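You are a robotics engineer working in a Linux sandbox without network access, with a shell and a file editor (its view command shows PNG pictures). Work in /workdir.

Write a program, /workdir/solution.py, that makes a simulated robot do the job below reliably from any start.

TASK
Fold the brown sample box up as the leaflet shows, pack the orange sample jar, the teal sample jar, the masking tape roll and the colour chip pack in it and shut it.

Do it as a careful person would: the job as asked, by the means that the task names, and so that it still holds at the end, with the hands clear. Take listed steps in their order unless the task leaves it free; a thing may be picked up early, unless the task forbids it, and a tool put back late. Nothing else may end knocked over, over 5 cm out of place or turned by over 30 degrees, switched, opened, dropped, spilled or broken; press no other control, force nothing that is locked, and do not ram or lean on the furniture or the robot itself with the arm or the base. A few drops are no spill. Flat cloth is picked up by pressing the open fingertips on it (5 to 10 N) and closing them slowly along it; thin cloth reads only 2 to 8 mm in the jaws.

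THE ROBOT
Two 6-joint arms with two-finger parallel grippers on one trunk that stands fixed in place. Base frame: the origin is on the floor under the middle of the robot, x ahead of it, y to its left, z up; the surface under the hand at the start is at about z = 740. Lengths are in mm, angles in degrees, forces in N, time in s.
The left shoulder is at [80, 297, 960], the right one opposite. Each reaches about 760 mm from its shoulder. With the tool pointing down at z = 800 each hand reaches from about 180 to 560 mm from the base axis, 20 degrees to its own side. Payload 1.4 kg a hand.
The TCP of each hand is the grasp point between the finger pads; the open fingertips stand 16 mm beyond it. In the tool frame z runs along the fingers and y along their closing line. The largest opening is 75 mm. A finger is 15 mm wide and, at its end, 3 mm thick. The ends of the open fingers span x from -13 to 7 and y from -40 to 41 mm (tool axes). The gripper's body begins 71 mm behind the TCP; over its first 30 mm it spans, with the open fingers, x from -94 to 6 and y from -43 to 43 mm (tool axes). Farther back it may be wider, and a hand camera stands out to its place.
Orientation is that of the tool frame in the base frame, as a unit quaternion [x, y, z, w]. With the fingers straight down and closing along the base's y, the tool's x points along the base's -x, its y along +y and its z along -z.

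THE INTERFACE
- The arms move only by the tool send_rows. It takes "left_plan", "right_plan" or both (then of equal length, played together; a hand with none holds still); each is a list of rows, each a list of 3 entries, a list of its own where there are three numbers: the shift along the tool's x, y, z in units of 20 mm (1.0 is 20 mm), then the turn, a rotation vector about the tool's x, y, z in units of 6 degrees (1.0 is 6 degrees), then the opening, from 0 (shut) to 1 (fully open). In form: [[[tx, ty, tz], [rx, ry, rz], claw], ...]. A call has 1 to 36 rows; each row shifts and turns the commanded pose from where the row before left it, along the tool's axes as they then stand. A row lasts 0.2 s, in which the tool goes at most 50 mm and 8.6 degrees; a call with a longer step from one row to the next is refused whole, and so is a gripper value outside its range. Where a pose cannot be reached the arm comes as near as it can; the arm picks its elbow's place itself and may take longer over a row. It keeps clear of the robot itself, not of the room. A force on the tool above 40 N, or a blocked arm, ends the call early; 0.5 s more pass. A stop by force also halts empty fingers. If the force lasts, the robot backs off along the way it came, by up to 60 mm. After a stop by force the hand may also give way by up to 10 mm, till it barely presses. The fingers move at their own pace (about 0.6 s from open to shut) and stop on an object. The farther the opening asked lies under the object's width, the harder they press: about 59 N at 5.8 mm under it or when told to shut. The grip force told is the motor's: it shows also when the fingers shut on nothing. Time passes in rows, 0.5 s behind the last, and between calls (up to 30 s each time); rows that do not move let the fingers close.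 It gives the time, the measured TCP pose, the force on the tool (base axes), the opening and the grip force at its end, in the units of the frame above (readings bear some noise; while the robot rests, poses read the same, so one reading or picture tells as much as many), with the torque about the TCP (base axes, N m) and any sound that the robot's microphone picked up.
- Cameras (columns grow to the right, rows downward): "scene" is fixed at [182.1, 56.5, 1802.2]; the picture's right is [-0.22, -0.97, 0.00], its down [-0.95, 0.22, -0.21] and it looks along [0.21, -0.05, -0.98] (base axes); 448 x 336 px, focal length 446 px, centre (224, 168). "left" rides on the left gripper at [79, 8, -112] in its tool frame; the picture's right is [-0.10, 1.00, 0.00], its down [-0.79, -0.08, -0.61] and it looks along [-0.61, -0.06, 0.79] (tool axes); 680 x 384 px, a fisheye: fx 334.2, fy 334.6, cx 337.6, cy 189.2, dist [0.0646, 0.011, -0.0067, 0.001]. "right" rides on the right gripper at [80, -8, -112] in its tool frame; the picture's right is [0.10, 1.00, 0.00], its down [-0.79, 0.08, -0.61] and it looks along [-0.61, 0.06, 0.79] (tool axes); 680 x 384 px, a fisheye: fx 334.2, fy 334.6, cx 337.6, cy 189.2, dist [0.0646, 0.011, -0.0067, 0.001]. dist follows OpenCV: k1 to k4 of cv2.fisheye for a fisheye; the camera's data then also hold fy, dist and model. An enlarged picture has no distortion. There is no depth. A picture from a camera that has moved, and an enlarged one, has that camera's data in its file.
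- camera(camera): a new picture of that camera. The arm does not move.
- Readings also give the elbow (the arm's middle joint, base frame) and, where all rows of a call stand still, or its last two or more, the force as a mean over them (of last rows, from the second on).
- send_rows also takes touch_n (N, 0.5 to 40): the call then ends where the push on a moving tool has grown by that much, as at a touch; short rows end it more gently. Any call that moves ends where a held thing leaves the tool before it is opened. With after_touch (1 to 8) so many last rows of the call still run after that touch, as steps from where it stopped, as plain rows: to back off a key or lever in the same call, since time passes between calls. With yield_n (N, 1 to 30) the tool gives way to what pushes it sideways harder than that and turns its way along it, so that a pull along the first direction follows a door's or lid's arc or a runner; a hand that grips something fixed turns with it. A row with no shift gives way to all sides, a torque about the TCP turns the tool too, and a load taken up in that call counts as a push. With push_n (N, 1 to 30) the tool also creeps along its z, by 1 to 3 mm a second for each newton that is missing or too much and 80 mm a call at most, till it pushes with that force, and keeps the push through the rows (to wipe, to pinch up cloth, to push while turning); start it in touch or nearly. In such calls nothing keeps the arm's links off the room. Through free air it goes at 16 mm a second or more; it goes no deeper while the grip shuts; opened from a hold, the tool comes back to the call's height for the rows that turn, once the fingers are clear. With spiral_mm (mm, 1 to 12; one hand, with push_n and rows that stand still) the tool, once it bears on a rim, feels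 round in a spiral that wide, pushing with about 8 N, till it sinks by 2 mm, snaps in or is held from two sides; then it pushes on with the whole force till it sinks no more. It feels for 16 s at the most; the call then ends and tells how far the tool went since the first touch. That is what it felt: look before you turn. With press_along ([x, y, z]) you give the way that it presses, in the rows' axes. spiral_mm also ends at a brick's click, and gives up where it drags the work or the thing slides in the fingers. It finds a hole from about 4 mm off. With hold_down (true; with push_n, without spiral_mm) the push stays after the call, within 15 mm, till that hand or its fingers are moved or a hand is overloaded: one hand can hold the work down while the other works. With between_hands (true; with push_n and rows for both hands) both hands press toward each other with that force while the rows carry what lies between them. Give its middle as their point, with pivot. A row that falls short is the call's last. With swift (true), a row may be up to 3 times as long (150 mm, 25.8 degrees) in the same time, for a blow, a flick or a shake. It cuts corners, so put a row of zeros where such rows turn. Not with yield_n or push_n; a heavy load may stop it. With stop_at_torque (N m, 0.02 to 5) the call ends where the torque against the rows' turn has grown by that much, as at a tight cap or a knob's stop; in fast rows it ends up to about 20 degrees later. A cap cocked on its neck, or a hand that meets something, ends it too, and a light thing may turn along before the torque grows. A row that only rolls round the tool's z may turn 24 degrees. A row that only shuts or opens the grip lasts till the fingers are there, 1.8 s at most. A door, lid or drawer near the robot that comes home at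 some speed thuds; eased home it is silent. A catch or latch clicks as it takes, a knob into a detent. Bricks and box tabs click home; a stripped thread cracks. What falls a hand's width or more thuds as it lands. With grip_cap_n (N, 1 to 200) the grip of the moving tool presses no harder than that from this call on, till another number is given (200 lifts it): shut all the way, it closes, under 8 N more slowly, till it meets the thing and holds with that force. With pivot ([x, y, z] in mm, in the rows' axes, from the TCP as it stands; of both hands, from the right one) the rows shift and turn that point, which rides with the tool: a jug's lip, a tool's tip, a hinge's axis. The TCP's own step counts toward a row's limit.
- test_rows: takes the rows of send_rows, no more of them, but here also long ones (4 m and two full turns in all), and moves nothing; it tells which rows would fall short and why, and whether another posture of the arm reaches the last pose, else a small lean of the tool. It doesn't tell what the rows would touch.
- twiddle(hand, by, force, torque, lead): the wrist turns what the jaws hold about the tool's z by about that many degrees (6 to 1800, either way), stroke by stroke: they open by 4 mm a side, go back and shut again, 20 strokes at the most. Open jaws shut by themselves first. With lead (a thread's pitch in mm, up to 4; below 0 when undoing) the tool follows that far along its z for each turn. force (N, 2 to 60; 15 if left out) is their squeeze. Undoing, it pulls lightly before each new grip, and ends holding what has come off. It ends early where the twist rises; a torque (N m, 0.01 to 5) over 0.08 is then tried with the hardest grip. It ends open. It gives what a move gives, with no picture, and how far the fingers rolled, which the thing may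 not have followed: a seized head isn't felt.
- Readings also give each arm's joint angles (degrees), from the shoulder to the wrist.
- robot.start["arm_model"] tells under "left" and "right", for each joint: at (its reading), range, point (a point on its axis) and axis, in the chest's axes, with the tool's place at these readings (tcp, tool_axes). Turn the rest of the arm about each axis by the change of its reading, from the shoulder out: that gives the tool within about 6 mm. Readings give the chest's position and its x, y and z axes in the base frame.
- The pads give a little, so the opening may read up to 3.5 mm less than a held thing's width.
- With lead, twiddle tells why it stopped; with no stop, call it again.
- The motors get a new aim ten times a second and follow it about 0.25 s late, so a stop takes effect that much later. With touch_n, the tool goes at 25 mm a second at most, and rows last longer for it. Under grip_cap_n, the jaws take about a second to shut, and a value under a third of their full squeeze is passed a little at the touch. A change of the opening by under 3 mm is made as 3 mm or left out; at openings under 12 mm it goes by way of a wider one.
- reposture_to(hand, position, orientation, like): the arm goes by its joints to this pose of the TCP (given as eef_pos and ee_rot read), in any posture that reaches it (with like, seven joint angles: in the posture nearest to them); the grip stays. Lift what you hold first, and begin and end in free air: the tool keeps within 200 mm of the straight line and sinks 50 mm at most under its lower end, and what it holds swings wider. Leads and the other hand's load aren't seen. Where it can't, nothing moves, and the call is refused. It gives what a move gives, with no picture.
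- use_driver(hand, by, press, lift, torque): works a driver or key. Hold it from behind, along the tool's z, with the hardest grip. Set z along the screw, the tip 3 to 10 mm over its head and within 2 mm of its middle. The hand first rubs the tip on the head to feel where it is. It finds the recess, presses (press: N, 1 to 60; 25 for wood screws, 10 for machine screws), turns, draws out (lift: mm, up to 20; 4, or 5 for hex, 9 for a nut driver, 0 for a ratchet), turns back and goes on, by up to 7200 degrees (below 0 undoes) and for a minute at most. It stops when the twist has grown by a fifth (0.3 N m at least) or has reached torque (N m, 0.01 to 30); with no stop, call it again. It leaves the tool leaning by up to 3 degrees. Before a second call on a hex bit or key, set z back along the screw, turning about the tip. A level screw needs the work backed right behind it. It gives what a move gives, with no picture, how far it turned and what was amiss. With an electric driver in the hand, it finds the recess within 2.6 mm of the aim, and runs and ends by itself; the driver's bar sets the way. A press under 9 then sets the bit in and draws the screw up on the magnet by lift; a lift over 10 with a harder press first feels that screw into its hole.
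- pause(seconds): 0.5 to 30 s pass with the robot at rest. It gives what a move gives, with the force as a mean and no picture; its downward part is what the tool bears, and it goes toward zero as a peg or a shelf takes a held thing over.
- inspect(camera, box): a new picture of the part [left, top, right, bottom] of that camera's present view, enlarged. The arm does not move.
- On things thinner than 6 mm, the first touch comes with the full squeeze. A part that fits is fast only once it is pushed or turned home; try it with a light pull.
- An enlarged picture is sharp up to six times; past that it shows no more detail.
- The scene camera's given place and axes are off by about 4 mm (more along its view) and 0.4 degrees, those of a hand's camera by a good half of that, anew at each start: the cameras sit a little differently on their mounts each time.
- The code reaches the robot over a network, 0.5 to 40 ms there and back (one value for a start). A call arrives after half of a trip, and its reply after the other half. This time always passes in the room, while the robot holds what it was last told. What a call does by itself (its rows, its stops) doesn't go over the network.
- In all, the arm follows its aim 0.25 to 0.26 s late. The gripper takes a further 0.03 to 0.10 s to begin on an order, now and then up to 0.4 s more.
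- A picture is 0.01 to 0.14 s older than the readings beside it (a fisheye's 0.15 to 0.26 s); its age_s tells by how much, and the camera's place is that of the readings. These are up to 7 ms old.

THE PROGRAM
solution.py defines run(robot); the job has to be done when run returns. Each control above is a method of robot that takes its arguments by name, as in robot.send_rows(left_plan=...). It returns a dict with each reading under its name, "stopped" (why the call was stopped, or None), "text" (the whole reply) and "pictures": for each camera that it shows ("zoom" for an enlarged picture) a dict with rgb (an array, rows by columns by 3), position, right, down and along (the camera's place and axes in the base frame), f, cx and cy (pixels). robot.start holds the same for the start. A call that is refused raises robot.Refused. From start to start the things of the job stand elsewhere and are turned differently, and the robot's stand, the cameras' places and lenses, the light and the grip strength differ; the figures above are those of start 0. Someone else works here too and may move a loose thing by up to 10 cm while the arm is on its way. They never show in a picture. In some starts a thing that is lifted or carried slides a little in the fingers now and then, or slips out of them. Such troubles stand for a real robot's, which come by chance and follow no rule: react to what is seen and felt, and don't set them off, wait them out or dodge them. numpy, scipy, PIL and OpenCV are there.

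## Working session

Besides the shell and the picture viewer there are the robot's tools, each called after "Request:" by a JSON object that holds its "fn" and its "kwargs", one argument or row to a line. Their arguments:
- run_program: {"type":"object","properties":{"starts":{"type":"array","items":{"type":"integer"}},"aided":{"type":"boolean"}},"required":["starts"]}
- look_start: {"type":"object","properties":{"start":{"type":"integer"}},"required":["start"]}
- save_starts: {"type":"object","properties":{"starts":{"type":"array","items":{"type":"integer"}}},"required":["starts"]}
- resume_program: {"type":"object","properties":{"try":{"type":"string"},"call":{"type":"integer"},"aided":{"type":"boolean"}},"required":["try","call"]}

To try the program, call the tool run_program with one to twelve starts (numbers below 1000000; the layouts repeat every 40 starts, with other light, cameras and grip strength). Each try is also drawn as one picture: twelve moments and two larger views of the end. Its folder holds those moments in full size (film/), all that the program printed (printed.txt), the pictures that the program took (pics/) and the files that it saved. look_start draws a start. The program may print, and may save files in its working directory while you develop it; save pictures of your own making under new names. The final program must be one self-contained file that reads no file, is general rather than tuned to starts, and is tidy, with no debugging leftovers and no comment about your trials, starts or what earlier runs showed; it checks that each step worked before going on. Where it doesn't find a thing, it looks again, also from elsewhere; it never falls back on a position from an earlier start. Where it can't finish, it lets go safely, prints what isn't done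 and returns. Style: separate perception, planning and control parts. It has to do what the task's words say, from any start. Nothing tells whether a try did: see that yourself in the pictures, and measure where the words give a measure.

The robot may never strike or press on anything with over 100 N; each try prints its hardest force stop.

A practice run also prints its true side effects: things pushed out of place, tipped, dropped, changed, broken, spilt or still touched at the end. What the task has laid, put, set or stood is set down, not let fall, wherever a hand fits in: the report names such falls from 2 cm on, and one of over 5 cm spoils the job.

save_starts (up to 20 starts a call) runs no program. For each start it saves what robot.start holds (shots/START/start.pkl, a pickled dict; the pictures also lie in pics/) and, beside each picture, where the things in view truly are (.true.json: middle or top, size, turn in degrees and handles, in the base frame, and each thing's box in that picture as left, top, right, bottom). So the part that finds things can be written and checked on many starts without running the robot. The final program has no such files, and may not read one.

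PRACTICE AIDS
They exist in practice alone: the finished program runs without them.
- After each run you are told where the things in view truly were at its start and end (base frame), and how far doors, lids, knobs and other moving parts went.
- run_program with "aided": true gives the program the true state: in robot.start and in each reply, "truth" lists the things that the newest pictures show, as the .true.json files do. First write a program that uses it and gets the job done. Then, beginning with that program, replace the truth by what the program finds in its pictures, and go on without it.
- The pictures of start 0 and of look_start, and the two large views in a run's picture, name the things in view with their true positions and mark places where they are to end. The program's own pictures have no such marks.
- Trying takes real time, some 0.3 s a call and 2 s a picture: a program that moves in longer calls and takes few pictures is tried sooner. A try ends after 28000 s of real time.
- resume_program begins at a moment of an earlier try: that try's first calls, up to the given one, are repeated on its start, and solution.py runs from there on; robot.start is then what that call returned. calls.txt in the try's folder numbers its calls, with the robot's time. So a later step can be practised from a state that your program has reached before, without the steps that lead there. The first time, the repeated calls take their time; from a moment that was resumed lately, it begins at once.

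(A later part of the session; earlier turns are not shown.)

```bash
cd /workdir && cat fin/e_planning.py
```

```text
# ---------------------------------------------------------------- planning: the hand's way through the room

PARK = {'left': pose([270, 450, 1000], rot(Y, -15) @ DOWN), 'right': pose([250, -520, 1020], rot(Y, -15) @ DOWN)}


def outward(hand, point):
    """Level direction from an arm's shoulder to a point."""
    return unit([point[0] - 60, point[1] - 300 * SIDE[hand], 0])


def leant(hand, T, lean):
    """The pose with its fingers pointing farther away from the shoulder, their tips kept."""
    tip = apply(T, [0, 0, TIP])
    return about(tip, np.cross(outward(hand, tip), Z), lean) @ T


def eased(hand, T):
    """The pose, leant as far as reaching it takes."""
    return next((leant(hand, T, lean) for lean in range(0, 50, 2) if solve_arm(hand, leant(hand, T, lean))[1] > 2), T)


def route(arm, box, T, jaws):
    """A move through free air to a pose, high enough to pass the box."""
    hand, A = arm.hand, arm.goal.T
    for clear in (90, 140, 190, 240, 290):
        up, over = (eased(hand, pose([*P[:2, 3], max(P[2, 3], TABLE + TIP + clear)], P[:3, :3])) for P in (A, T))
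        first, last = joints(hand, up), joints(hand, over)
        across = []
        for s in np.linspace(0, 1, int(abs(last - first).max() / 8) + 3)[1:]:
            across.append(chain(hand, (1 - s) * first + s * last))
            across[-1][2, 3] = max(across[-1][2, 3], (1 - s) * up[2, 3] + s * over[2, 3])
        if box.clearance(np.array([hand_points(P, OPEN) for P in across])) > 12:
            break
    steps = [Step(up, dwell=int(up[2, 3] > A[2, 3] + 5))] + [Step(P, jaws) for P in across]
    steps[-1].dwell = 1
    return Move(*steps, Step(eased(hand, T), dwell=1), stride=35, turn=8)


class Plan:
    """Moves of one hand that begin in free air, and some kept for later.

    `touches` are the panels that it is meant to meet, `outcome` the angles at which it should leave creases.
    `feet` are points of the box, other than those pressed, that need the table under them.
    """

    def __init__(self, hand, box, moves, touches=(), cost=0.0, outcome=(), things=(), later=(), feet=()):
        self.hand, self.moves, self.later, self.cost, self.feet = hand, moves, later, cost, feet
        self.steps = [step for move in (*moves, *later) for step in move.steps]
        self.poses = np.array([step.T for step in self.steps])
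        self.box, self.touches, self.outcome, self.things = box, touches, dict(outcome), things

    def swept(self):
        """Points on the hand all along the moves."""
        points, width = [], OPEN
        for move in self.moves:
            for step in move.steps:
                width = width if step.jaws is None else step.jaws
                points.append(hand_points(step.T, width))
            width = width if move.jaws is None else move.jaws
        return np.concatenate(points)

    def shortfall(self):
        """How much nearer than is safe the hand comes to other panels and things."""
        return max(0, 3 - self.box.clearance(self.swept, self.touches), *(3 - thing.clearance(self.swept) for thing in self.things))

    def footprint(self):
        """Points round the part of the table that the hand comes down to."""
        low = np.r_[self.swept[self.swept[:, 2] < TABLE + 15], [self.box.at(0, 0)]]
        return low[np.unique([np.argmax(low @ [cos(way), sin(way), 0]) for way in range(0, 360, 45)])]

    def shift(self, D):
        self.box = self.box.changed(D @ self.box.B)
        for step in self.steps:
            step.T = D @ step.T

    def room(self, offset, shifts=np.eye(4)):
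        """Room that the arm has along the plan, also if the box stood shifted. Where it presses, it aims well beyond."""
        aims = self.poses.copy()
        for aim, step, q in zip(aims, self.steps, joints(self.hand, self.poses)):
            if np.linalg.norm(step.wrench[:3]) > 6:
                aim[:] = step.T @ inv(chain(self.hand, q)) @ chain(self.hand, q - offset + 1.15 * give(self.hand, q, step.wrench))
        shifts = shifts[..., None, :, :]
        return np.minimum(room(self.hand, shifts @ self.poses, offset), (body_clearance(shifts @ aims) - 8) / 2).min(-1)

    def rating(self, offset, shifts=np.eye(4)):
        free = self.room(offset, shifts)
        return np.where(free > 0, np.minimum(free, 12), 3 * free - 20) - self.cost - 2 * self.shortfall


def look_pose(arm, box, target, turn, heights):
    """A pose in which a hand's camera sees a point between the fingers, or None if there is none with that turn."""
    hand, mount, (yaw, pitch, roll) = arm.hand, arm.calibration.mount, turn
    for height, lean in itertools.product(heights, (0, 12, 24, 36, -12)):
        R = rot(Z, bearing(*outward(hand, target)[:2])) @ rot(Y, -lean) @ rot(Z, yaw) @ DOWN @ rot(X, roll) @ rot(Y, pitch)
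        ray, eye = R @ [-sin(27), 0, cos(27)], R @ (mount[:3, 3] - TIP * Z)
        T = tip_pose(target - eye + ray * (TABLE + height + eye[2] - target[2]) / min(ray[2], -0.3), R)
        if arm.room(T) > 6 and (T @ mount)[0, 3] > PLATFORM and box.clearance(hand_points(T, OPEN)) > 25:
            return T
    return None


def plan_looks(arm, box, other, loose=(), turns=None, heights=(100, 160, 220)):
    """Poses from which a hand's camera measures the box well, best first."""
    hand, view, prior = arm.hand, copy.copy(arm.view), foreknowledge(loose, ADRIFT if turns else LEVEL)
    poses = box.poses()
    middle = lambda name: apply(poses[name], [*np.mean(PANELS[name][3], 0), 0])
    targets = [middle(name) for name in ('base', 'back', loose[0] if loose else 'front')]
    weights = np.array([1, 1, 1, 3, 3, 3] + [0.5 * (name in loose) for name in HINGES])
    found = []
    for target, turn in itertools.product(targets, turns or itertools.product((-90, -45, 0, 45, 90), (-20, 0, 22), (0,))):
        T = look_pose(arm, box, target, turn, heights)
        if T is None or gap(T, other.goal.T)[0] < 260:
            continue
        view.T = T @ arm.calibration.mount
        J = Marks(view, box, every=3).jacobian()
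        doubt = np.sqrt(weights @ np.diag(np.linalg.inv(2 * J.T @ J + prior)))
        found.append((doubt + 0.001 * abs(joints(hand, T) - joints(hand, arm.goal.T)).max(), T))
    return [T for _, T in sorted(found, key=lambda entry: entry[0])]


def rate_places(box, table, tasks, arms, shifts):
    """How well the arms could do all of some tasks, each a list of plans, if the box were shifted in given ways."""
    rating = np.full(len(shifts), 12.0)
    for plans in tasks:
        low = moved(plans[0].footprint(), shifts)
        contacts = [step.contact for step in plans[0].steps if step.contact is not None and step.wrench[2] < -5]
        pressed = moved(np.array([box.at(0, 0), *contacts, *plans[0].feet]), shifts)
        trespass = np.max([table.edge + 20 - pressed[..., 0].min(1), 12 - abs(low[..., 0].min(1) - table.edge),
                           table.trespass(low), 45 - table.from_cloth(low).min(1)], 0).clip(0)
        rating = np.minimum(rating, np.max([plan.rating(arms[plan.hand].calibration.offset, shifts) for plan in plans], 0) - trespass / 2)
    return rating


def choose_place(box, table, now, soon, arms, turnable):
    """A better place for the box if the tasks to be done now call for one, with an eye to those that come soon."""
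    def trespass(shifts):
        corners = (box.changed(back=0) if box.rocked else box).corners()
        low = corners[corners[:, 2] < TABLE + 45]
        return np.max([table.edge + 3 - moved(corners[:4], shifts)[..., 0].min(1), table.right + 10 - moved(corners, shifts)[..., 1].min(1),
                       table.trespass(moved(np.r_[low, (low + np.roll(low, 1, 0)) / 2], shifts))], 0).clip(0)

    now, stay = [list(plans) for plans in now], np.eye(4)[None]
    present = (rate_places(box, table, now, arms, stay) - trespass(stay) / 2)[0]
    if present > 7:
        return None
    turns = np.arange(-30, 31, 5) if turnable else box.place[2:]
    places = np.array(list(itertools.product(np.arange(300, 540, 10), np.arange(-340, -40, 10), turns)))
    shifts = np.array([box_pose(*place) for place in places]) @ inv(box.B)
    outside = trespass(shifts)
    places, shifts, outside = (column[outside < outside.min() + 10] for column in (places, shifts, outside))
    rating = rate_places(box, table, now, arms, shifts) - outside / 2
    outlook = rate_places(box, table, [list(plans) for plans in soon], arms, shifts).clip(-30, 9)
    change = abs(places - box.place)
    best = np.argmax(rating + 0.3 * outlook - change @ [0.01, 0.01, 0.03])
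    return box_pose(*places[best]) if rating[best] > present + 3 and np.any(change[best] > [5, 5, 2]) else None


def plan_drag(box, B, hand='right'):
    """Both fingertips press on the blank and slide it over the table; that cannot turn it."""
    shift, press = B[:3, 3] - box.B[:3, 3], 14
    slide = 0.62 * press * shift / (np.linalg.norm(shift) + 3)
    spots = ((0, 0), (-25, -25), (-25, 25)) if hand == 'right' else ((0, -10), (0, 40), (0, 110), (0, 165))
    for spot, yaw, lean in itertools.product(spots, (0, 90, 180, -90), (0, 20)):
        point = box.at(*spot, CARD / 2)
        R = box.B[:3, :3] @ rot(Z, yaw) @ DOWN
        R = max((R @ rot(Y, way * lean) for way in (1, -1)), key=lambda R: R[:, 2] @ outward(hand, point))
        first, last = tip_pose(point, R), tip_pose(point + shift, R)
        pushed = lambda T, force, dwell=0: Step(T, None, force - press * Z, apply(T, TIP * Z), dwell=dwell)
        yield Plan(hand, box, [
            Move(Step(pose(65 * Z) @ first, 60)),
            Move(pose(4 * Z) @ first, settle=2),
            Move(pushed(first, 0), lead=0),
            Move(pushed(first, slide), pushed(last, slide, 2), stride=12),
            Move(pushed(last, 0), last, pose(65 * Z) @ last)], list(PANELS), cost=lean / 5 + max(spot[1] - 25, 0) / 30)


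def plan_lift_cloth(box, spot):
    """Pinches up a cloth that lies on the blank. The later moves lay it down again, a little farther from the blank."""
    for yaw, lean in itertools.product((0, 25, -25), (0, 12, 24, 32, 40)):
        T = leant('right', tip_pose(spot, rot(Z, yaw + bearing(*outward('right', spot)[:2])) @ DOWN), lean)
        above = lambda height, aside=0: pose(height * Z + aside * box.B[:3, 0]) @ T
        yield Plan('right', box, [
            Move(Step(above(80), 50)), Move(above(6), stride=15, settle=2),
            Move(Step(T, None, -6 * Z, spot), lead=0, jaws=0, grip=GENTLE), Move(T, above(70), stride=12)],
            list(PANELS), lean / 6 + abs(yaw) / 25,
            later=[Move(above(50, 35), above(15, 35), stride=12, jaws=50), Move(above(90, 35), stride=15)])


def grasp_pose(box, name, point, camera, lean=0):
    """Hand that comes down the face of a standing panel to take it between the pads."""
    P = box.poses()[name]
    normal = P[:3, 2]
    return tip_pose(apply(P, [*point, 0]), axes(-Z + normal * normal[2], camera * np.cross(Z, normal)) @ rot(Y, lean))


def plan_carry(box, B, rock=0, sides=('near', 'far'), tilt=88):
    """Takes a standing side between the pads, which keep it from leaning in, and slides, turns or rocks the box by it."""
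    for side, v, camera, lean in itertools.product(sides, (0, -30, 35), (1, -1), (0, 15, -15)):
        if box.angles[side] > 60:
            held = box.changed(rocked=max(box.rocked, rock) / 2, **{side: min(box.angles[side], tilt)})
            grasp = grasp_pose(held, side, (124 if side == 'far' else -124, v), camera, lean)
            T, *way = (held.carried(side, grasp, B=blend(box.B, B, s), rocked=box.rocked + s * rock) for s in np.linspace(0, 1, 5))
            cramped = max(3 - box.clearance(hand_points(T, 36), branch(side)), 0)
            yield Plan('right', box, [
                Move(Step(T @ pose(-45 * Z), 36)), Move(T, settle=2, jaws=0),
                Move(*way, stride=12, turn=3, settle=2), Move(way[-1], lead=0, jaws=36), Move(way[-1] @ pose(-45 * Z))],
                list(PANELS), abs(lean) / 5 + abs(v) / 30 + 2 * cramped, {'rocked': box.rocked + rock})


def plan_rock(box):
    return plan_carry(box, box.B, 1 - 2 * box.rocked)


def plan_spread(box, side):
    return plan_carry(box, box.B, sides=[side], tilt=85)


# ---------------------------------------------------------------- planning: folds

class Section:
    """Finger poses in a cut across a level crease: a runs inward from it, roll leans the hand inward."""

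    def __init__(self, box, name, along, camera, pitch=0):
        self.c, self.k = box.crease(name, along)
        self.n = np.cross(self.k, Z)
        _, point, axis, outline = PANELS[name]
        self.length = ((np.array(outline) - point) @ np.cross(Z, axis)[:2]).max()
        self.R = rot(self.n, pitch) @ axes(-Z, camera * self.k)
        self.inner = np.sign(self.R[:, 1] @ self.n)

    def spot(self, a, z=0.0):
        return self.c + a * self.n + (CARD / 2 + z) * Z

    def hand(self, tip, roll, width):
        """The pose with the inner fingertip at a point; for the outer one, give a negative width."""
        return tip_pose(tip, rot(self.k, roll) @ self.R, self.inner * width / 2)

    def stand(self, a, roll, width, z=0.0):
        return self.hand(self.spot(a, z), roll, width)

    def on_panel(self, angle, radius, off=0.0):
        return self.c + rot(self.k, angle) @ (off * Z - radius * self.n)

    def edge(self, angle):
        return self.length * cos(angle), self.length * sin(angle)


def sections(box, name):
    """The cuts at which the right hand may take a panel, each with its cost. Its push lays the lid flat."""
    along = -238 if 'wing' in name else 0 if name in ('near', 'far') else -15
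    for camera, pitch in itertools.product((1, -1), (0, 10, -10)):
        yield Section(box.changed(lid=0), name, along, camera, pitch), abs(pitch) / 2


def pinch(cut, angle, roll, press, push, moment):
    """One fingertip sits in the crease, the other takes the panel's edge, and the hand rolls inward."""
    lean, flat = -2.8, angle < 8
    reach, height = cut.edge(angle)
    wide, width = min(OPEN, reach + 15), cut.edge(angle - lean)[0] - 4.5
    at = cut.spot(-10 if angle < 4 else 3)
    jaws = lambda r: width - 3.2 * flat * (int(r > 5) + int(r > 22))
    return width, [
        Move(Step(cut.stand(9, lean, wide, height + 22), wide)),
        Move(cut.stand(9, lean, wide, 3), stride=12, settle=1.5),
        Move(Step(cut.stand(9, lean, wide), None, -19 * Z, at, dwell=1), lead=0, gauged=True),
        Move(Step(cut.stand(-1, lean, width + 2), None, -19 * Z + 0.6 * push * cut.n, at), lead=0, jaws=width, jerky=True),
        Move(*(Step(cut.stand(-2.5, r, width + 2), jaws(r), -press * Z + push * cut.n, cut.spot(-2.5), cut.k * moment * min(1, r / 23))
               for r in np.linspace(0, roll, 7)[1:]), turn=4, lead=0.7)]


PINCHES = ((24, 6.5), (26, 7), (21, 7), (24, 4))


def plan_crease(box, name, forces=PINCHES[0]):
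    """Gives a flat panel its first bend, with given forces downward and inward."""
    for (cut, cost), roll in itertools.product(sections(box, name), (41, 35)):
< truncated lines 281-336 >
...s * Z + 7 * r / roll * cut.n, pin, cut.k * 4 * r)
                   for r in np.linspace(3, rolled(OPEN), 4)[1:]), turn=4, lead=0.7),
            Move(*(Step(cut.stand(a, rolled(w), w - 2), w, -press * Z + 9 * cut.n, pin, cut.k * 150)
                   for w in np.linspace(OPEN, last, int((OPEN - last) / 3.5) + 1)[1:]))]
        for r, w in (touch(angle) for angle in np.linspace(135, held, 3)[1:]):
            moves.append(Move(Step(cut.stand(a, r, w), w - 3, -(press + 4) * Z + 9 * cut.n, cut.spot(radius + 5), dwell=2), turn=2))
        moves[-1].wait = 10
        moves.append(Move(*(Step(cut.stand(a, r, w), w, -press * Z, pin) for r, w in ((roll, last + 4), (30, 52), (25, 62), (18, OPEN))),
                          Step(cut.stand(a, 5, OPEN), OPEN, -10 * Z, pin), cut.stand(a, 3, OPEN, 5), cut.stand(a, 3, OPEN, 70)))
        yield Plan('right', box, moves, branch(name) + lineage(name)[1:2], cost + (41 - roll) / 2, sprung_back(box, name, held))


def plan_ear(box, name, held):
    """Clamps an ear from above and twists it round its crease, then sets its side upright again."""
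    side, start, press = PANELS[name][0], box.angles[name], 7
    su, sv = np.sign(np.mean(PANELS[name][3], 0))
    c, k = box.crease(name)
    middle = box.at(su * 85, sv * 30)
    for camera, lean, ahead in itertools.product((1, -1), (0, 12, -12), (0, 10, 20)):
        T = grasp_pose(box, name, (su * 124, sv * 120), camera, lean)
        if T[:3, 0] @ (T[:3, 3] - c) > 0:
            T = grasp_pose(box, name, (su * 124, sv * 130), camera, lean)
        turned = lambda angle, tilt=min(box.angles[side], 87): box.carried(name, T, **{name: angle, side: tilt})
        first, rest = start + ahead, rest_angle(held)
        yield Plan('right', box, [
            Move(Step(turned(first, box.angles[side]) @ pose([0, 0, -40]), 36 + ahead)),
            Move(turned(first, box.angles[side]), settle=1, jaws=0),
            Move(*(Step(turned(a), 0, -press * Z, middle, k * 90 * (a > first)) for a in np.linspace(first, held, 18)),
                 turn=8, wait=10),
            Move(*(Step(turned(a), 0, -press * Z * (a > rest + 5), middle) for a in np.linspace(held, rest, 6)[1:]), turn=8),
            Move(Step(turned(rest, 95), 0, -5 * Z, dwell=2), jaws=36),
            Move(turned(rest, 92) @ pose([0, 0, -45]))], [name, side], abs(lean) / 4 + ahead / 8, {name: rest - 2},
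            feet=[box.at(su * 92, sv * 84), box.at(su * 92, 0)])


def plan_pin(box):
    """The shut right hand presses the base to the table."""
    spot = box.at(-20, -58, CARD / 2)
    for lean in (0, 12):
        R = box.B[:3, :3] @ rot(X, 10) @ rot(Y, -lean) @ DOWN
        yield Plan('right', box, [
            Move(Step(tip_pose(spot + 65 * Z, R), 0)),
            Move(tip_pose(spot + 3 * Z, R), settle=1.5),
            Move(Step(tip_pose(spot, R), 0, -25 * Z, spot), lead=0)], ['base'], lean / 4)


def plan_raise_front(box, least=76):
    """The left hand's lower finger slips under the tongue and swings it up about the front crease, in to a least radius."""
    for pitch in (10, 0, 20):
        cut = Section(box, 'front', 0, -1, pitch)

        def under(a, z, inward=0, up=0):
            return Step(cut.hand(cut.spot(a, z), -45, -54), 54, inward * cut.n + up * Z, cut.spot(a, z))

        def arc(angle, force=4.5):
            radius = np.interp(angle, (5, 35), (96, least))
            return under(-radius * cos(angle), radius * sin(angle), force * sin(angle) + cos(angle), force * cos(angle))

        yield Plan('left', box, [
            Move(under(-122, 40)),
            Move(under(-122, 3), settle=1.5),
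            Move(under(-97, 3, 1), stride=10),
            Move(*map(arc, (8, 16, 25, 35, 45, 55, 65, 75, 85, 95, 103)), stride=12, wait=8),
            Move(arc(85, 0), arc(70, 0), arc(55, 0), under(-95, 85), under(-115, 95), stride=15)],
            branch('front'), abs(pitch - 10) / 5, {'front': 50})


DOUBLED = {'front': 90, 'inner': 180, 'near': 90, 'far': 90, **dict.fromkeys(EARS[:2], 90)}


def astride(box, pitch, a, z, roll, width, inward=0, down=0):
    """A step of the left hand over the near end of the front wall, given by its inner fingertip."""
    cut = Section(box, 'front', 53 * sin(pitch) / cos(pitch) - 80, -1, pitch)
    return Step(cut.hand(cut.spot(a, z), roll, width), width, inward * cut.n - down * Z, cut.spot(a, z))


def plan_roll_over(box):
    """The outer finger stands the front wall up while the inner one rolls its top and the inner wall over the ears.

    The hand ends on the base with the doubled wall between its pads. Its later moves loosen and renew that hold.
    """
    for pitch in (33, 28):
        at = functools.partial(astride, box, pitch)
        loosen, *holds = (Move(at(3.4 + width / 2, 8, 0, width, 0, 4), lead=0, wait=1) for width in (13.5, 9.2, 8.2, 10.2))
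        yield Plan('left', box, [
            Move(at(-90, 120, -45, 56)), Move(at(-75, 68, -45, 56), settle=2),
            Move(at(-45, 68, -45, 56, 1), at(-5, 72, -45, 56, 2), at(35, 72, -45, 56, 3), stride=10),
            Move(at(34, 53, -30, 42, 3, 2), at(27, 40, -15, 30, 2, 2), at(20, 28, 0, 22, 1, 1), stride=8, turn=4),
            Move(at(11.5, 22, 0, 13, 0, 3), lead=0), Move(at(8, 22, 0, 9.2, 0, 5), lead=0, wait=1),
            Move(at(15, 22, 0, 18, 0, 8), lead=0), Move(at(15, 20, 0, 18, 0, 12), lead=0),
            loosen, holds[0]], branch('front') + ['base', 'near', *EARS[:2]], (33 - pitch) / 2, DOUBLED, later=[loosen, *holds])


def plan_lock(box):
    """The shut right hand comes round the left one onto the far end of the doubled wall.

    Its later moves press ever harder, and the last one takes it back the way it came.
    """
    ridge = box.at(76, 83, 56)
    for roll, pitch in itertools.product((6, 14, 22), (0, 8, 14)):
        R = box.B[:3, :3] @ rot(X, roll) @ rot(Y, -pitch) @ rot(Z, -90) @ DOWN
        T, aside = tip_pose(ridge, R), tip_pose(box.at(85, -45, 100), R)
        ease, *presses = (Move(Step(T, 0, -force * Z, ridge), lead=0) for force in (10, 32, 35, 37))
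        yield Plan('right', box, [Move(Step(aside, 0)), Move(pose(35 * Z) @ T), Move(pose(4 * Z) @ T, settle=1), ease],
                   branch('front') + ['far', *EARS[:2]], abs(roll - 14) / 8 + pitch / 4, later=[ease, *presses, Move(T, pose(35 * Z) @ T, aside)])


# ---------------------------------------------------------------- planning: the lid

AJAR = 27
SHUT = {'back': 88, 'lid': 93, 'flap': 86}
LID_SWINGS = [{'back': back, 'lid': lid, 'flap': 60} for back, lid in ((45, 10), (50, 30), (50, 50), (65, 55), (75, 65), (85, 75))]


def plan_hold(box):
    """The left hand clamps the front wall and keeps the box on the table.

    Its later moves tip the box toward that wall, which lifts the flat lid, and set it down again.
    """
    for along, pitch in ((-52, 33), (-58, 27), (-40, 38)):
        cut = Section(box, 'front', along, -1, pitch)
        T = cut.hand(cut.spot(3.4, 25), 0, 0)
        press = Move(Step(T, 0, -16 * Z), lead=0)
        tipped = lambda angle: Step(about(cut.c, cut.k, -angle) @ T, 0, -8 * Z, cut.c)
        yield Plan('left', box, [Move(Step(T @ pose(-45 * Z), 40)), Move(T, settle=1.5, jaws=0), press],
                   branch('front') + list(EARS[:2]), abs(pitch - 33) / 3,
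                   later=[Move(tipped(0), tipped(17), turn=3), Move(tipped(0), turn=2), press])


def plan_push_lid(box):
    """The shut right hand waits beside the tuck flap.

    Its later moves reach under the lifted lid and push it up, ever nearer to its crease, till the back wall stands against the ears.
    """
    def behind(total, force=0, radius=None, aside=0):
        P = box.changed(back=min(total, 90), lid=max(total - 90, 0)).poses()['lid']
        tip = apply(P, [aside, -139.3 - (radius or np.interp(total, (16, 64, 88), (160, 145, 100))), -3.5])
        tilt = np.interp(total, (70, 90, 110), (55, 50, 40))
        return Step(tip_pose(tip, box.B[:3, :3] @ rot(X, tilt) @ rot(Y, -pitch) @ DOWN), 0, force * P[:3, 2], tip)

    for pitch in (20, 10, 30):
        yield Plan('right', box, [Move(behind(15, 0, 195, -110))], branch('back'), abs(pitch - 20) / 5, later=[
            Move(behind(15, 0, 175, -50), behind(16), stride=15),
            Move(*(behind(total, 2.5) for total in np.linspace(16, 104, 12)[1:]), stride=15, wait=10),
            Move(*map(behind, (88, 64, 45)), behind(36, 0, 228, -50), stride=15)])


def plan_backstop(box):
    """The left hand's lower fingertip stands on the table and its upper one keeps the box from sliding."""
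    for pitch in (20, 10, 30):
        cut = Section(box, 'front', 0, -1, pitch)
        foot = cut.spot(-50, -CARD)
        T = cut.hand(foot, -45, -60)
        yield Plan('left', box, [
            Move(Step(pose(40 * Z - 25 * cut.n) @ T, 60)), Move(pose(3 * Z) @ T, stride=12, settle=1.5),
            Move(Step(T, 60, -14 * Z, foot), lead=0)], branch('front'), abs(pitch - 20) / 5)


def corner(box, pitch, opening, push=1.0, back=0):
    """The open right hand astride the lid's crease: its upper tip on the lid, its lower one behind the back wall."""
    P, v = box.changed(back=90, lid=90 - opening).poses()['lid'], box.B[:3, 1]
    upper = apply(P, [0, -139.3 - 62, -CARD / 2])
    across = upper - box.at(0, -88.5, 40)
    R = (box.B[:3, :3] @ rot(X, min(bearing(across @ v, across[2]), 58))
         @ rot(Y, -pitch - np.interp(opening, (20, 70), (0, 10))) @ DOWN)
    return Step(tip_pose(upper - back * v, R, np.sign(R[:, 1] @ v) * (OPEN / 2 + 1)), OPEN, 6.1 * push * P[:3, 2], upper)


def plan_lower_lid(box):
    """Folds the lid down till the tuck flap hangs over the front wall.

    Its later moves steady the lid, dip the flap in ever harder, press the lid home and leave it, or else open it again.
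    """
    behind = -86.6 - apply(inv(box.B) @ box.poses()['lid'], [[0, -139.3, 0], [0, -235, 0]])[:, 1].min()
    away = pose(30 * Z - 15 * box.B[:3, 1])
    for pitch in (10, 20, 0):
        at = functools.partial(corner, box, pitch)
        low = at(90, 0, behind + 8)
        yield Plan('right', box, [
            Move(Step(low.T @ pose(-80 * Z), OPEN)), Move(low, stride=15),
            Move(*map(at, (90, 75, 60, 47, 36)), at(AJAR, 0.6), stride=10)],
            branch('back') + ['near', 'far', *EARS], abs(pitch - 10) / 5, later=[
                Move(at(AJAR, 0.6), settle=2),
                Move(at(18), at(10, 1.3), stride=5, wait=1), *(Move(at(10, push), wait=1) for push in (1.8, 2.3, 2.8, 3.3, 3.7, 4)),
                Move(at(5, 1.3), at(0, 1.5), stride=5, wait=10),
                Move(at(0, 0), away @ at(0).T, away @ away @ away @ at(0).T, stride=6),
                Move(*(at(opening, 0.5) for opening in (36, 47, 60, 75)), at(90, 0), at(90, 0, 60), stride=10)])


def plan_press_lid(box):
    """The shut right hand presses the lid home behind its tuck flap."""
    spot = apply(box.poses()['lid'], [0, -280, -CARD / 2])
    home = box.at(0, 54, 48)
    for yaw, lean in itertools.product((0, 90, -90), (0, 15)):
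        R = leant('right', pose(spot, box.B[:3, :3] @ rot(Z, yaw) @ DOWN), lean)[:3, :3]
        T = tip_pose(home, R)
        yield Plan('right', box, [Move(Step(tip_pose(spot + 60 * Z, R), 0)), Move(tip_pose(spot + 8 * Z, R)),
                                  Move(Step(T, 0, -7 * Z, home), stride=8, wait=5), Move(T, pose(70 * Z) @ T, stride=12)],
                   list(PANELS), lean / 5, SHUT)


def wedge(box, v, z, inward=0, down=0):
    """The shut left hand with its inner face upright before the tuck flap."""
    tip = box.at(0, v, z)
    return Step(Section(box, 'front', 0, -1, 20).hand(tip, -20, 0), 0, -inward * box.B[:3, 1] - down * Z, tip)


def plan_wedge(box):
    yield Plan('left', box, [Move(wedge(box, 125, 66)), Move(wedge(box, 76, 60, 4))], list(PANELS))


# ---------------------------------------------------------------- planning: packing

PITCHES = (0, 20, 26, 32, 38, -10)
GENTLE = 12


def grip_cost(hand, pitch):
    return max(pitch / 15, -pitch / 7) + 2 * (hand == 'right')


def grip_pose(thing, pitch):
    """The hand round a thing, closing across its width."""
    R = rot(Y, -pitch) @ DOWN
    return thing.T @ pose(13 * Z - R @ [-3, 0, TIP - 8], R)


def plan_pick(box, table, hand, thing, pitch, others):
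    """Grips a thing, with the fingertips well away from the tray's rim. The later move lifts it."""
    widest = min(thing.width + 32, OPEN)
    for wide, turn in itertools.product({widest, thing.width + 22}, range(0, 360, 20 if thing.round else 180)):
        T = grip_pose(thing.placed(thing.T @ pose(R=rot(Z, turn))), pitch)
        from_rim = abs(table.from_tray(apply(T, [[0, wide / 2, TIP], [0, -wide / 2, TIP]])) + 8).min()
        yield Plan(hand, box, [
            Move(Step(pose(60 * Z) @ T, wide)), Move(pose((thing.height + 2) * Z) @ T, stride=15, settle=2),
            Move(T, stride=15, settle=1.5, jaws=0, grip=GENTLE)],
            ['base'], grip_cost(hand, pitch) + max(14 - from_rim, 0) / 3 + (widest - wide) / 5, things=[table, *others],
            later=[Move(pose(60 * Z) @ T, stride=15)])


def set_down(thing, T):
    release = thing.width + 12
    return [Move(pose(75 * Z) @ T), Move(pose(3 * Z) @ T, stride=15, settle=1.5),
            Move(Step(T, None, -1.5 * Z), lead=0, jaws=release, grip=GENTLE), Move(Step(T, release), pose(75 * Z) @ T, stride=15)]


def plan_place(box, hand, thing, pitch, others):
    for turn in range(0, 360, 20):
        T = grip_pose(thing.placed(box.B @ pose([*thing.spot, CARD / 2], rot(Z, turn))), pitch)
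        yield Plan(hand, box, set_down(thing, T), ['base'], grip_cost(hand, pitch), things=others)


# ---------------------------------------------------------------- planning: what the arms will have to reach

def forecast_walls(box):
    up = box.changed(near=89, far=89)
    if box.angles['far'] < 60:
        return [plan_crease(box, 'far'), plan_stand(box.changed(far=18), 'far', 148)]
    return [plan_overfold(up.changed(near=78), 'near', 148), plan_crease(up, 'inner'), *forecast_ears(up)]


def forecast_ears(box):
    tasks = [plan_ear(box, ear, 146) for ear in EARS if box.angles[ear] < 80]
    return [plan_raise_front(box), *tasks] if box.angles['front'] < 80 else tasks


def forecast_front(box):
    return [plan_pin(box), plan_roll_over(box.changed(front=50)), plan_lock(box.changed(**DOUBLED))]


def forecast_wings(box):
    up = box.changed(**{'near wing': 88, 'far wing': 88})
    tasks = [plan_crease(up, 'flap'), plan_stand(up.changed(flap=18), 'flap', 100)]
    if box.angles['far wing'] < 80:
        tasks.append(plan_stand(box.changed(**{'far wing': 18}), 'far wing', 149))
    if box.angles['near wing'] < 80:
        tasks += [plan_crease(box, 'near wing'), plan_overfold(up.changed(**{'near wing': 78}), 'near wing', 149)]
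    return tasks


def forecast_lid(box):
    return [plan_hold(box), plan_push_lid(box)]


def forecast_closing(box):
    return [plan_backstop(box), plan_lower_lid(box), plan_wedge(box)]
```

Request:
{"fn": "resume_program", "kwargs": {
  "try": "108_start338",
  "call": 568,
  "aided": true
}}

```text
start 338: the program ran to its end; ended at 1657 s after 250 calls; force stops 0; side effects: none; picture: runs/109_start338/film.png
truly, at the start (base frame, mm): brown sample box middle [348.0, -145.0, 741.0], turned -151.0 degrees; orange sample jar middle [351.0, 206.0, 759.0], turned -87.0 degrees; brown sample box inside top [349.0, -147.0, 743.0], turned -151.0 degrees; teal sample jar middle [354.0, 130.0, 759.0], turned -87.0 degrees; masking tape roll middle [441.0, 208.0, 753.0], turned -177.0 degrees; colour chip pack middle [444.0, 132.0, 753.0], turned -87.0 degrees; brown sample box front wall middle [294.0, -46.0, 741.0], turned to -0.0 degrees (shut 90.0, open 0.0); brown sample box wall top middle [279.0, -20.0, 741.0], turned to 0.0 degrees (shut 90.0, open 0.0); brown sample box right front ear middle [190.0, -103.0, 741.0], turned to -0.0 degrees (shut 90.0, open 0.0); brown sample box inner wall middle [265.0, 6.0, 741.0], turned to 0.0 degrees (shut 90.0, open 0.0); brown sample box right side middle [244.0, -202.0, 741.0], turned to 0.0 degrees (shut 90.0, open 0.0); folded teal t-shirt middle [414.0, 428.0, 792.0], turned -90.0 degrees; brown sample box left front ear middle [397.0, 10.0, 741.0], turned to -0.0 degrees (shut 90.0, open 0.0); folded teal t-shirt middle [427.0, 427.0, 771.0], turned -89.0 degrees; brown sample box left side middle [452.0, -88.0, 741.0], turned to 0.0 degrees (shut 90.0, open 0.0); folded teal t-shirt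 middle [418.0, 430.0, 750.0], turned -91.0 degrees
truly, at the end (base frame, mm): brown sample box middle [398.0, -121.0, 741.0], turned 180.0 degrees; orange sample jar middle [413.0, -166.0, 758.0], turned -108.0 degrees; brown sample box inside top [398.0, -123.0, 743.0], turned 180.0 degrees; teal sample jar middle [351.0, -165.0, 758.0], turned -49.0 degrees; masking tape roll middle [440.0, -97.0, 752.0], turned 162.0 degrees; colour chip pack middle [361.0, -98.0, 752.0], turned -150.0 degrees; folded teal t-shirt middle [414.0, 428.0, 792.0], turned -90.0 degrees; folded teal t-shirt middle [427.0, 427.0, 771.0], turned -89.0 degrees; mini roller sleeve middle [267.0, -671.0, 770.0], turned 180.0 degrees; sanding block middle [357.0, -625.0, 758.0], turned -90.0 degrees; folded teal t-shirt middle [418.0, 430.0, 750.0], turned -91.0 degrees; stencil brush middle [267.0, -729.0, 781.0], turned 180.0 degrees; pink tape roll middle [267.0, -796.0, 749.0], turned 180.0 degrees; brown sample box right back ear middle [336.0, -204.0, 768.0], turned to 89.5 degrees (shut 90.0, open 0.0); picking tray middle [400.0, 170.0, 747.0], turned -87.0 degrees; brown sample box back wall middle [398.0, -209.0, 768.0], turned to 87.9 degrees (shut 90.0, open 0.0)
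truly, parts that move: brown sample box front wall turns from 90 (shut) to 0 (open) degrees: -0 at the start, -0 to 90.5 on the way, 89.5 at the end; brown sample box wall top turns from 90 (shut) to 0 (open) degrees: 0 at the start, 0 to 87.7 on the way, 85.7 at the end; brown sample box right front ear turns from 90 (shut) to 0 (open) degrees: -0 at the start, -0 to 90 on the way, 89.6 at the end; brown sample box inner wall turns from 90 (shut) to 0 (open) degrees: 0 at the start, 0 to 93.5 on the way, 93.5 at the end; brown sample box right side turns from 90 (shut) to 0 (open) degrees: 0 at the start, 0 to 89.7 on the way, 89.7 at the end; brown sample box left front ear turns from 90 (shut) to 0 (open) degrees: -0 at the start, -0 to 89.6 on the way, 89.6 at the end; brown sample box left side turns from 90 (shut) to 0 (open) degrees: 0 at the start, 0 to 89.6 on the way, 89.6 at the end; brown sample box right back ear turns from 90 (shut) to 0 (open) degrees: 87.9 at the start, 86.2 to 90.1 on the way, 89.5 at the end
```

```bash
cd /workdir && cat runs/109_start338/dev.txt | cut -c1-200
```

```text
568-582 crease flap (24, 6.5) room 31 cost 2 al 0.91/183 [-3.5 -1.  -2.9  0.1] 
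585  see 0.95  R [ 435. -222.  -14.] err [ 1.  5. -1.] flap 21/20 back 33/35 lid 1/0
585-603 stand flap 100 room 32 cost 0 al 0.87/195 [-2.2  2.5 -3.8  0.2] 
606  see 0.92  R [ 438. -209.  -13.] err [ 1.  5. -1.] flap 60/60 back 32/34 lid 1/-0
== CK 607 t 1244 next fold_flap real 430
== CK 608 t 1244 next pack real 431
608-621 rock room 32 cost 0 al 0.85/132 [2.  5.9 0.6 0. ] 
624  see 0.92   [ 443. -206.  -14.] err [-0. -5. -2.] back 33/34 lid 1/1
628  thing orange 0.99 [351. 204.] [-0.3 -2.3] 0 uv [-187.  376.]
628  thing teal s 0.99 [354. 129.] [-0.3 -1.3] 0 uv [-167.  304.]
628  thing maskin 0.57 [439. 204.] [-1.8 -4.3] 0 uv [-101.  397.]
628  thing colour 0.98 [441. 129.] [-3.3 -3.3] 0 uv [-82. 325.]
629-643 carry [ 350. -100.  -15.] room 14 cost 0 al 0.82/130 [ 0.1  4.3 -0.4 -0. ] 
646  see 0.86   [352. -99. -16.] err [ 2. -2. -1.] near 89/89 far 91/89
650  thing orange 0.97 [346. 201.] [-4.5 -5. ] 0 uv [-90. 286.]
657  did left rating 11 tilt 20 w 38.7
667  did left rating 11 tilt 20 w 50.8
658-667 place left 20 room 20 cost 1 al 0.93/150 [ 1.1 -3.1  1.1  0.9] 
669  thing orange 0.98 [ 357. -151.] [ 4.4 -6.5] 0 uv [ 18. -45.]
672  thing teal s 0.99 [352. 126.] [-1.5 -4. ] 0 uv [-61. 220.]
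676  did left rating 12 tilt 0 w 38.7
687  did left rating 8 tilt 0 w 50.7
677-687 place left 0 room 14 cost 4 al 0.86/169 [-0.4 -1.3  0.9 -0.6] 
689  thing teal s 0.91 [ 295. -131.] [ 0.1 -5.4] 0 uv [-47. -43.]
692  thing maskin 1.00 [444. 205.] [ 3.  -2.5] 0 uv [  4. 322.]
699  did left rating 12 tilt 0 w 52.6
711  did left rating 11 tilt 0 w 64.6
700-711 place left 0 room 11 cost 0 al 0.93/194 [ 1.2  1.4  0.1 -0.2] 
713  thing maskin 1.00 [398. -92.] [ 1.2 -7.7] 0 uv [40. 23.]
717  thing colour 0.97 [444. 127.] [-0.  -4.5] 0 uv [ 23. 246.]
723  did left rating 12 tilt 0 w 35.0
734  did left rating 8 tilt 0 w 48.0
724-734 place left 0 room 15 cost 4 al 0.94/154 [-0.7 -0.1  0.2 -0. ] 
736  thing colour 1.02 [325. -68.] [ 3.8 -3.5] 0 uv [-36.  25.]
740  see 0.88   [352. -99. -16.] err [ 2. -2. -1.] 
742  thing orange 0.92 [ 355. -147.] [ 2.2 -2.9] 0 uv [ 17. -45.]
742  thing teal s 0.29 [ 294. -127.] [-1.3 -1.4] 0 uv [-48. -43.]
742  thing maskin 0.40 [400. -88.] [ 3.2 -4.4] 0 uv [43. 24.]
742  thing colour 0.30 [ 309. -127.] [-12.3 -62.4] 0 uv [-34. -39.]
== CK 743 t 1497 next shut real 686
743-758 carry [ 390. -140.  -10.] room 17 cost 0 al 0.89/129 [-1.8  5.3  1.6 -0. ] 
761  see 0.83   [ 391. -137.  -10.] err [ 2. -3. -1.] near 88/89 far 92/89
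762-771 backstop room 39 cost 0 al 0.89/214 [-1.6 -6.  -6.1  0.8] 
771-777 lower_lid room 13 cost 0 al 0.64/116 [ 0.2  2.3 -2.2 -0.4] 
787  see 0.85   [ 398. -135.   -4.] err [-3. -9. -1.] lid 67/66 flap 83/60
     flap [84.9 80.6] true [100.3  89.8] L [  2.8 116.7  65.7] back 90
790  see 0.88   [ 399. -135.   -4.] err [-2. -9. -1.] lid 66/65 flap 68/68
     flap [94.3 90.7] true [95.2 88.7] L [-2.1 94.7 62.1] back 90
793  see 0.92   [ 400. -134.   -4.] err [-2. -9. -2.] lid 62/61 flap 84/85
     flap [81.5 93.9] true [82.4 91.4] L [-2.6 81.3 65. ] back 90
796  see 0.89   [ 399. -134.   -3.] err [-3. -9. -1.] lid 60/60 flap 99/97
     flap [70.7 92.4] true [73.1 91.3] L [-2.3 71.5 65.3] back 90
801 dips 2 lag -0.3
810  see 0.96   [ 401. -123.   -1.] err [ 3. -2. -1.] back 86/88 lid 92/94 flap 66/85
813  see+ 0.99   [ 401. -125.   -1.] err [ 3. -4. -1.] back 87/88 lid 92/94 flap 66/85?
816  see++ 0.99   [ 401. -127.   -1.] err [ 3. -6. -1.] back 90/88? lid 90/94? flap 66/85?
== CK 817 t 1654 next end real 893
cpu 81 real 895
```

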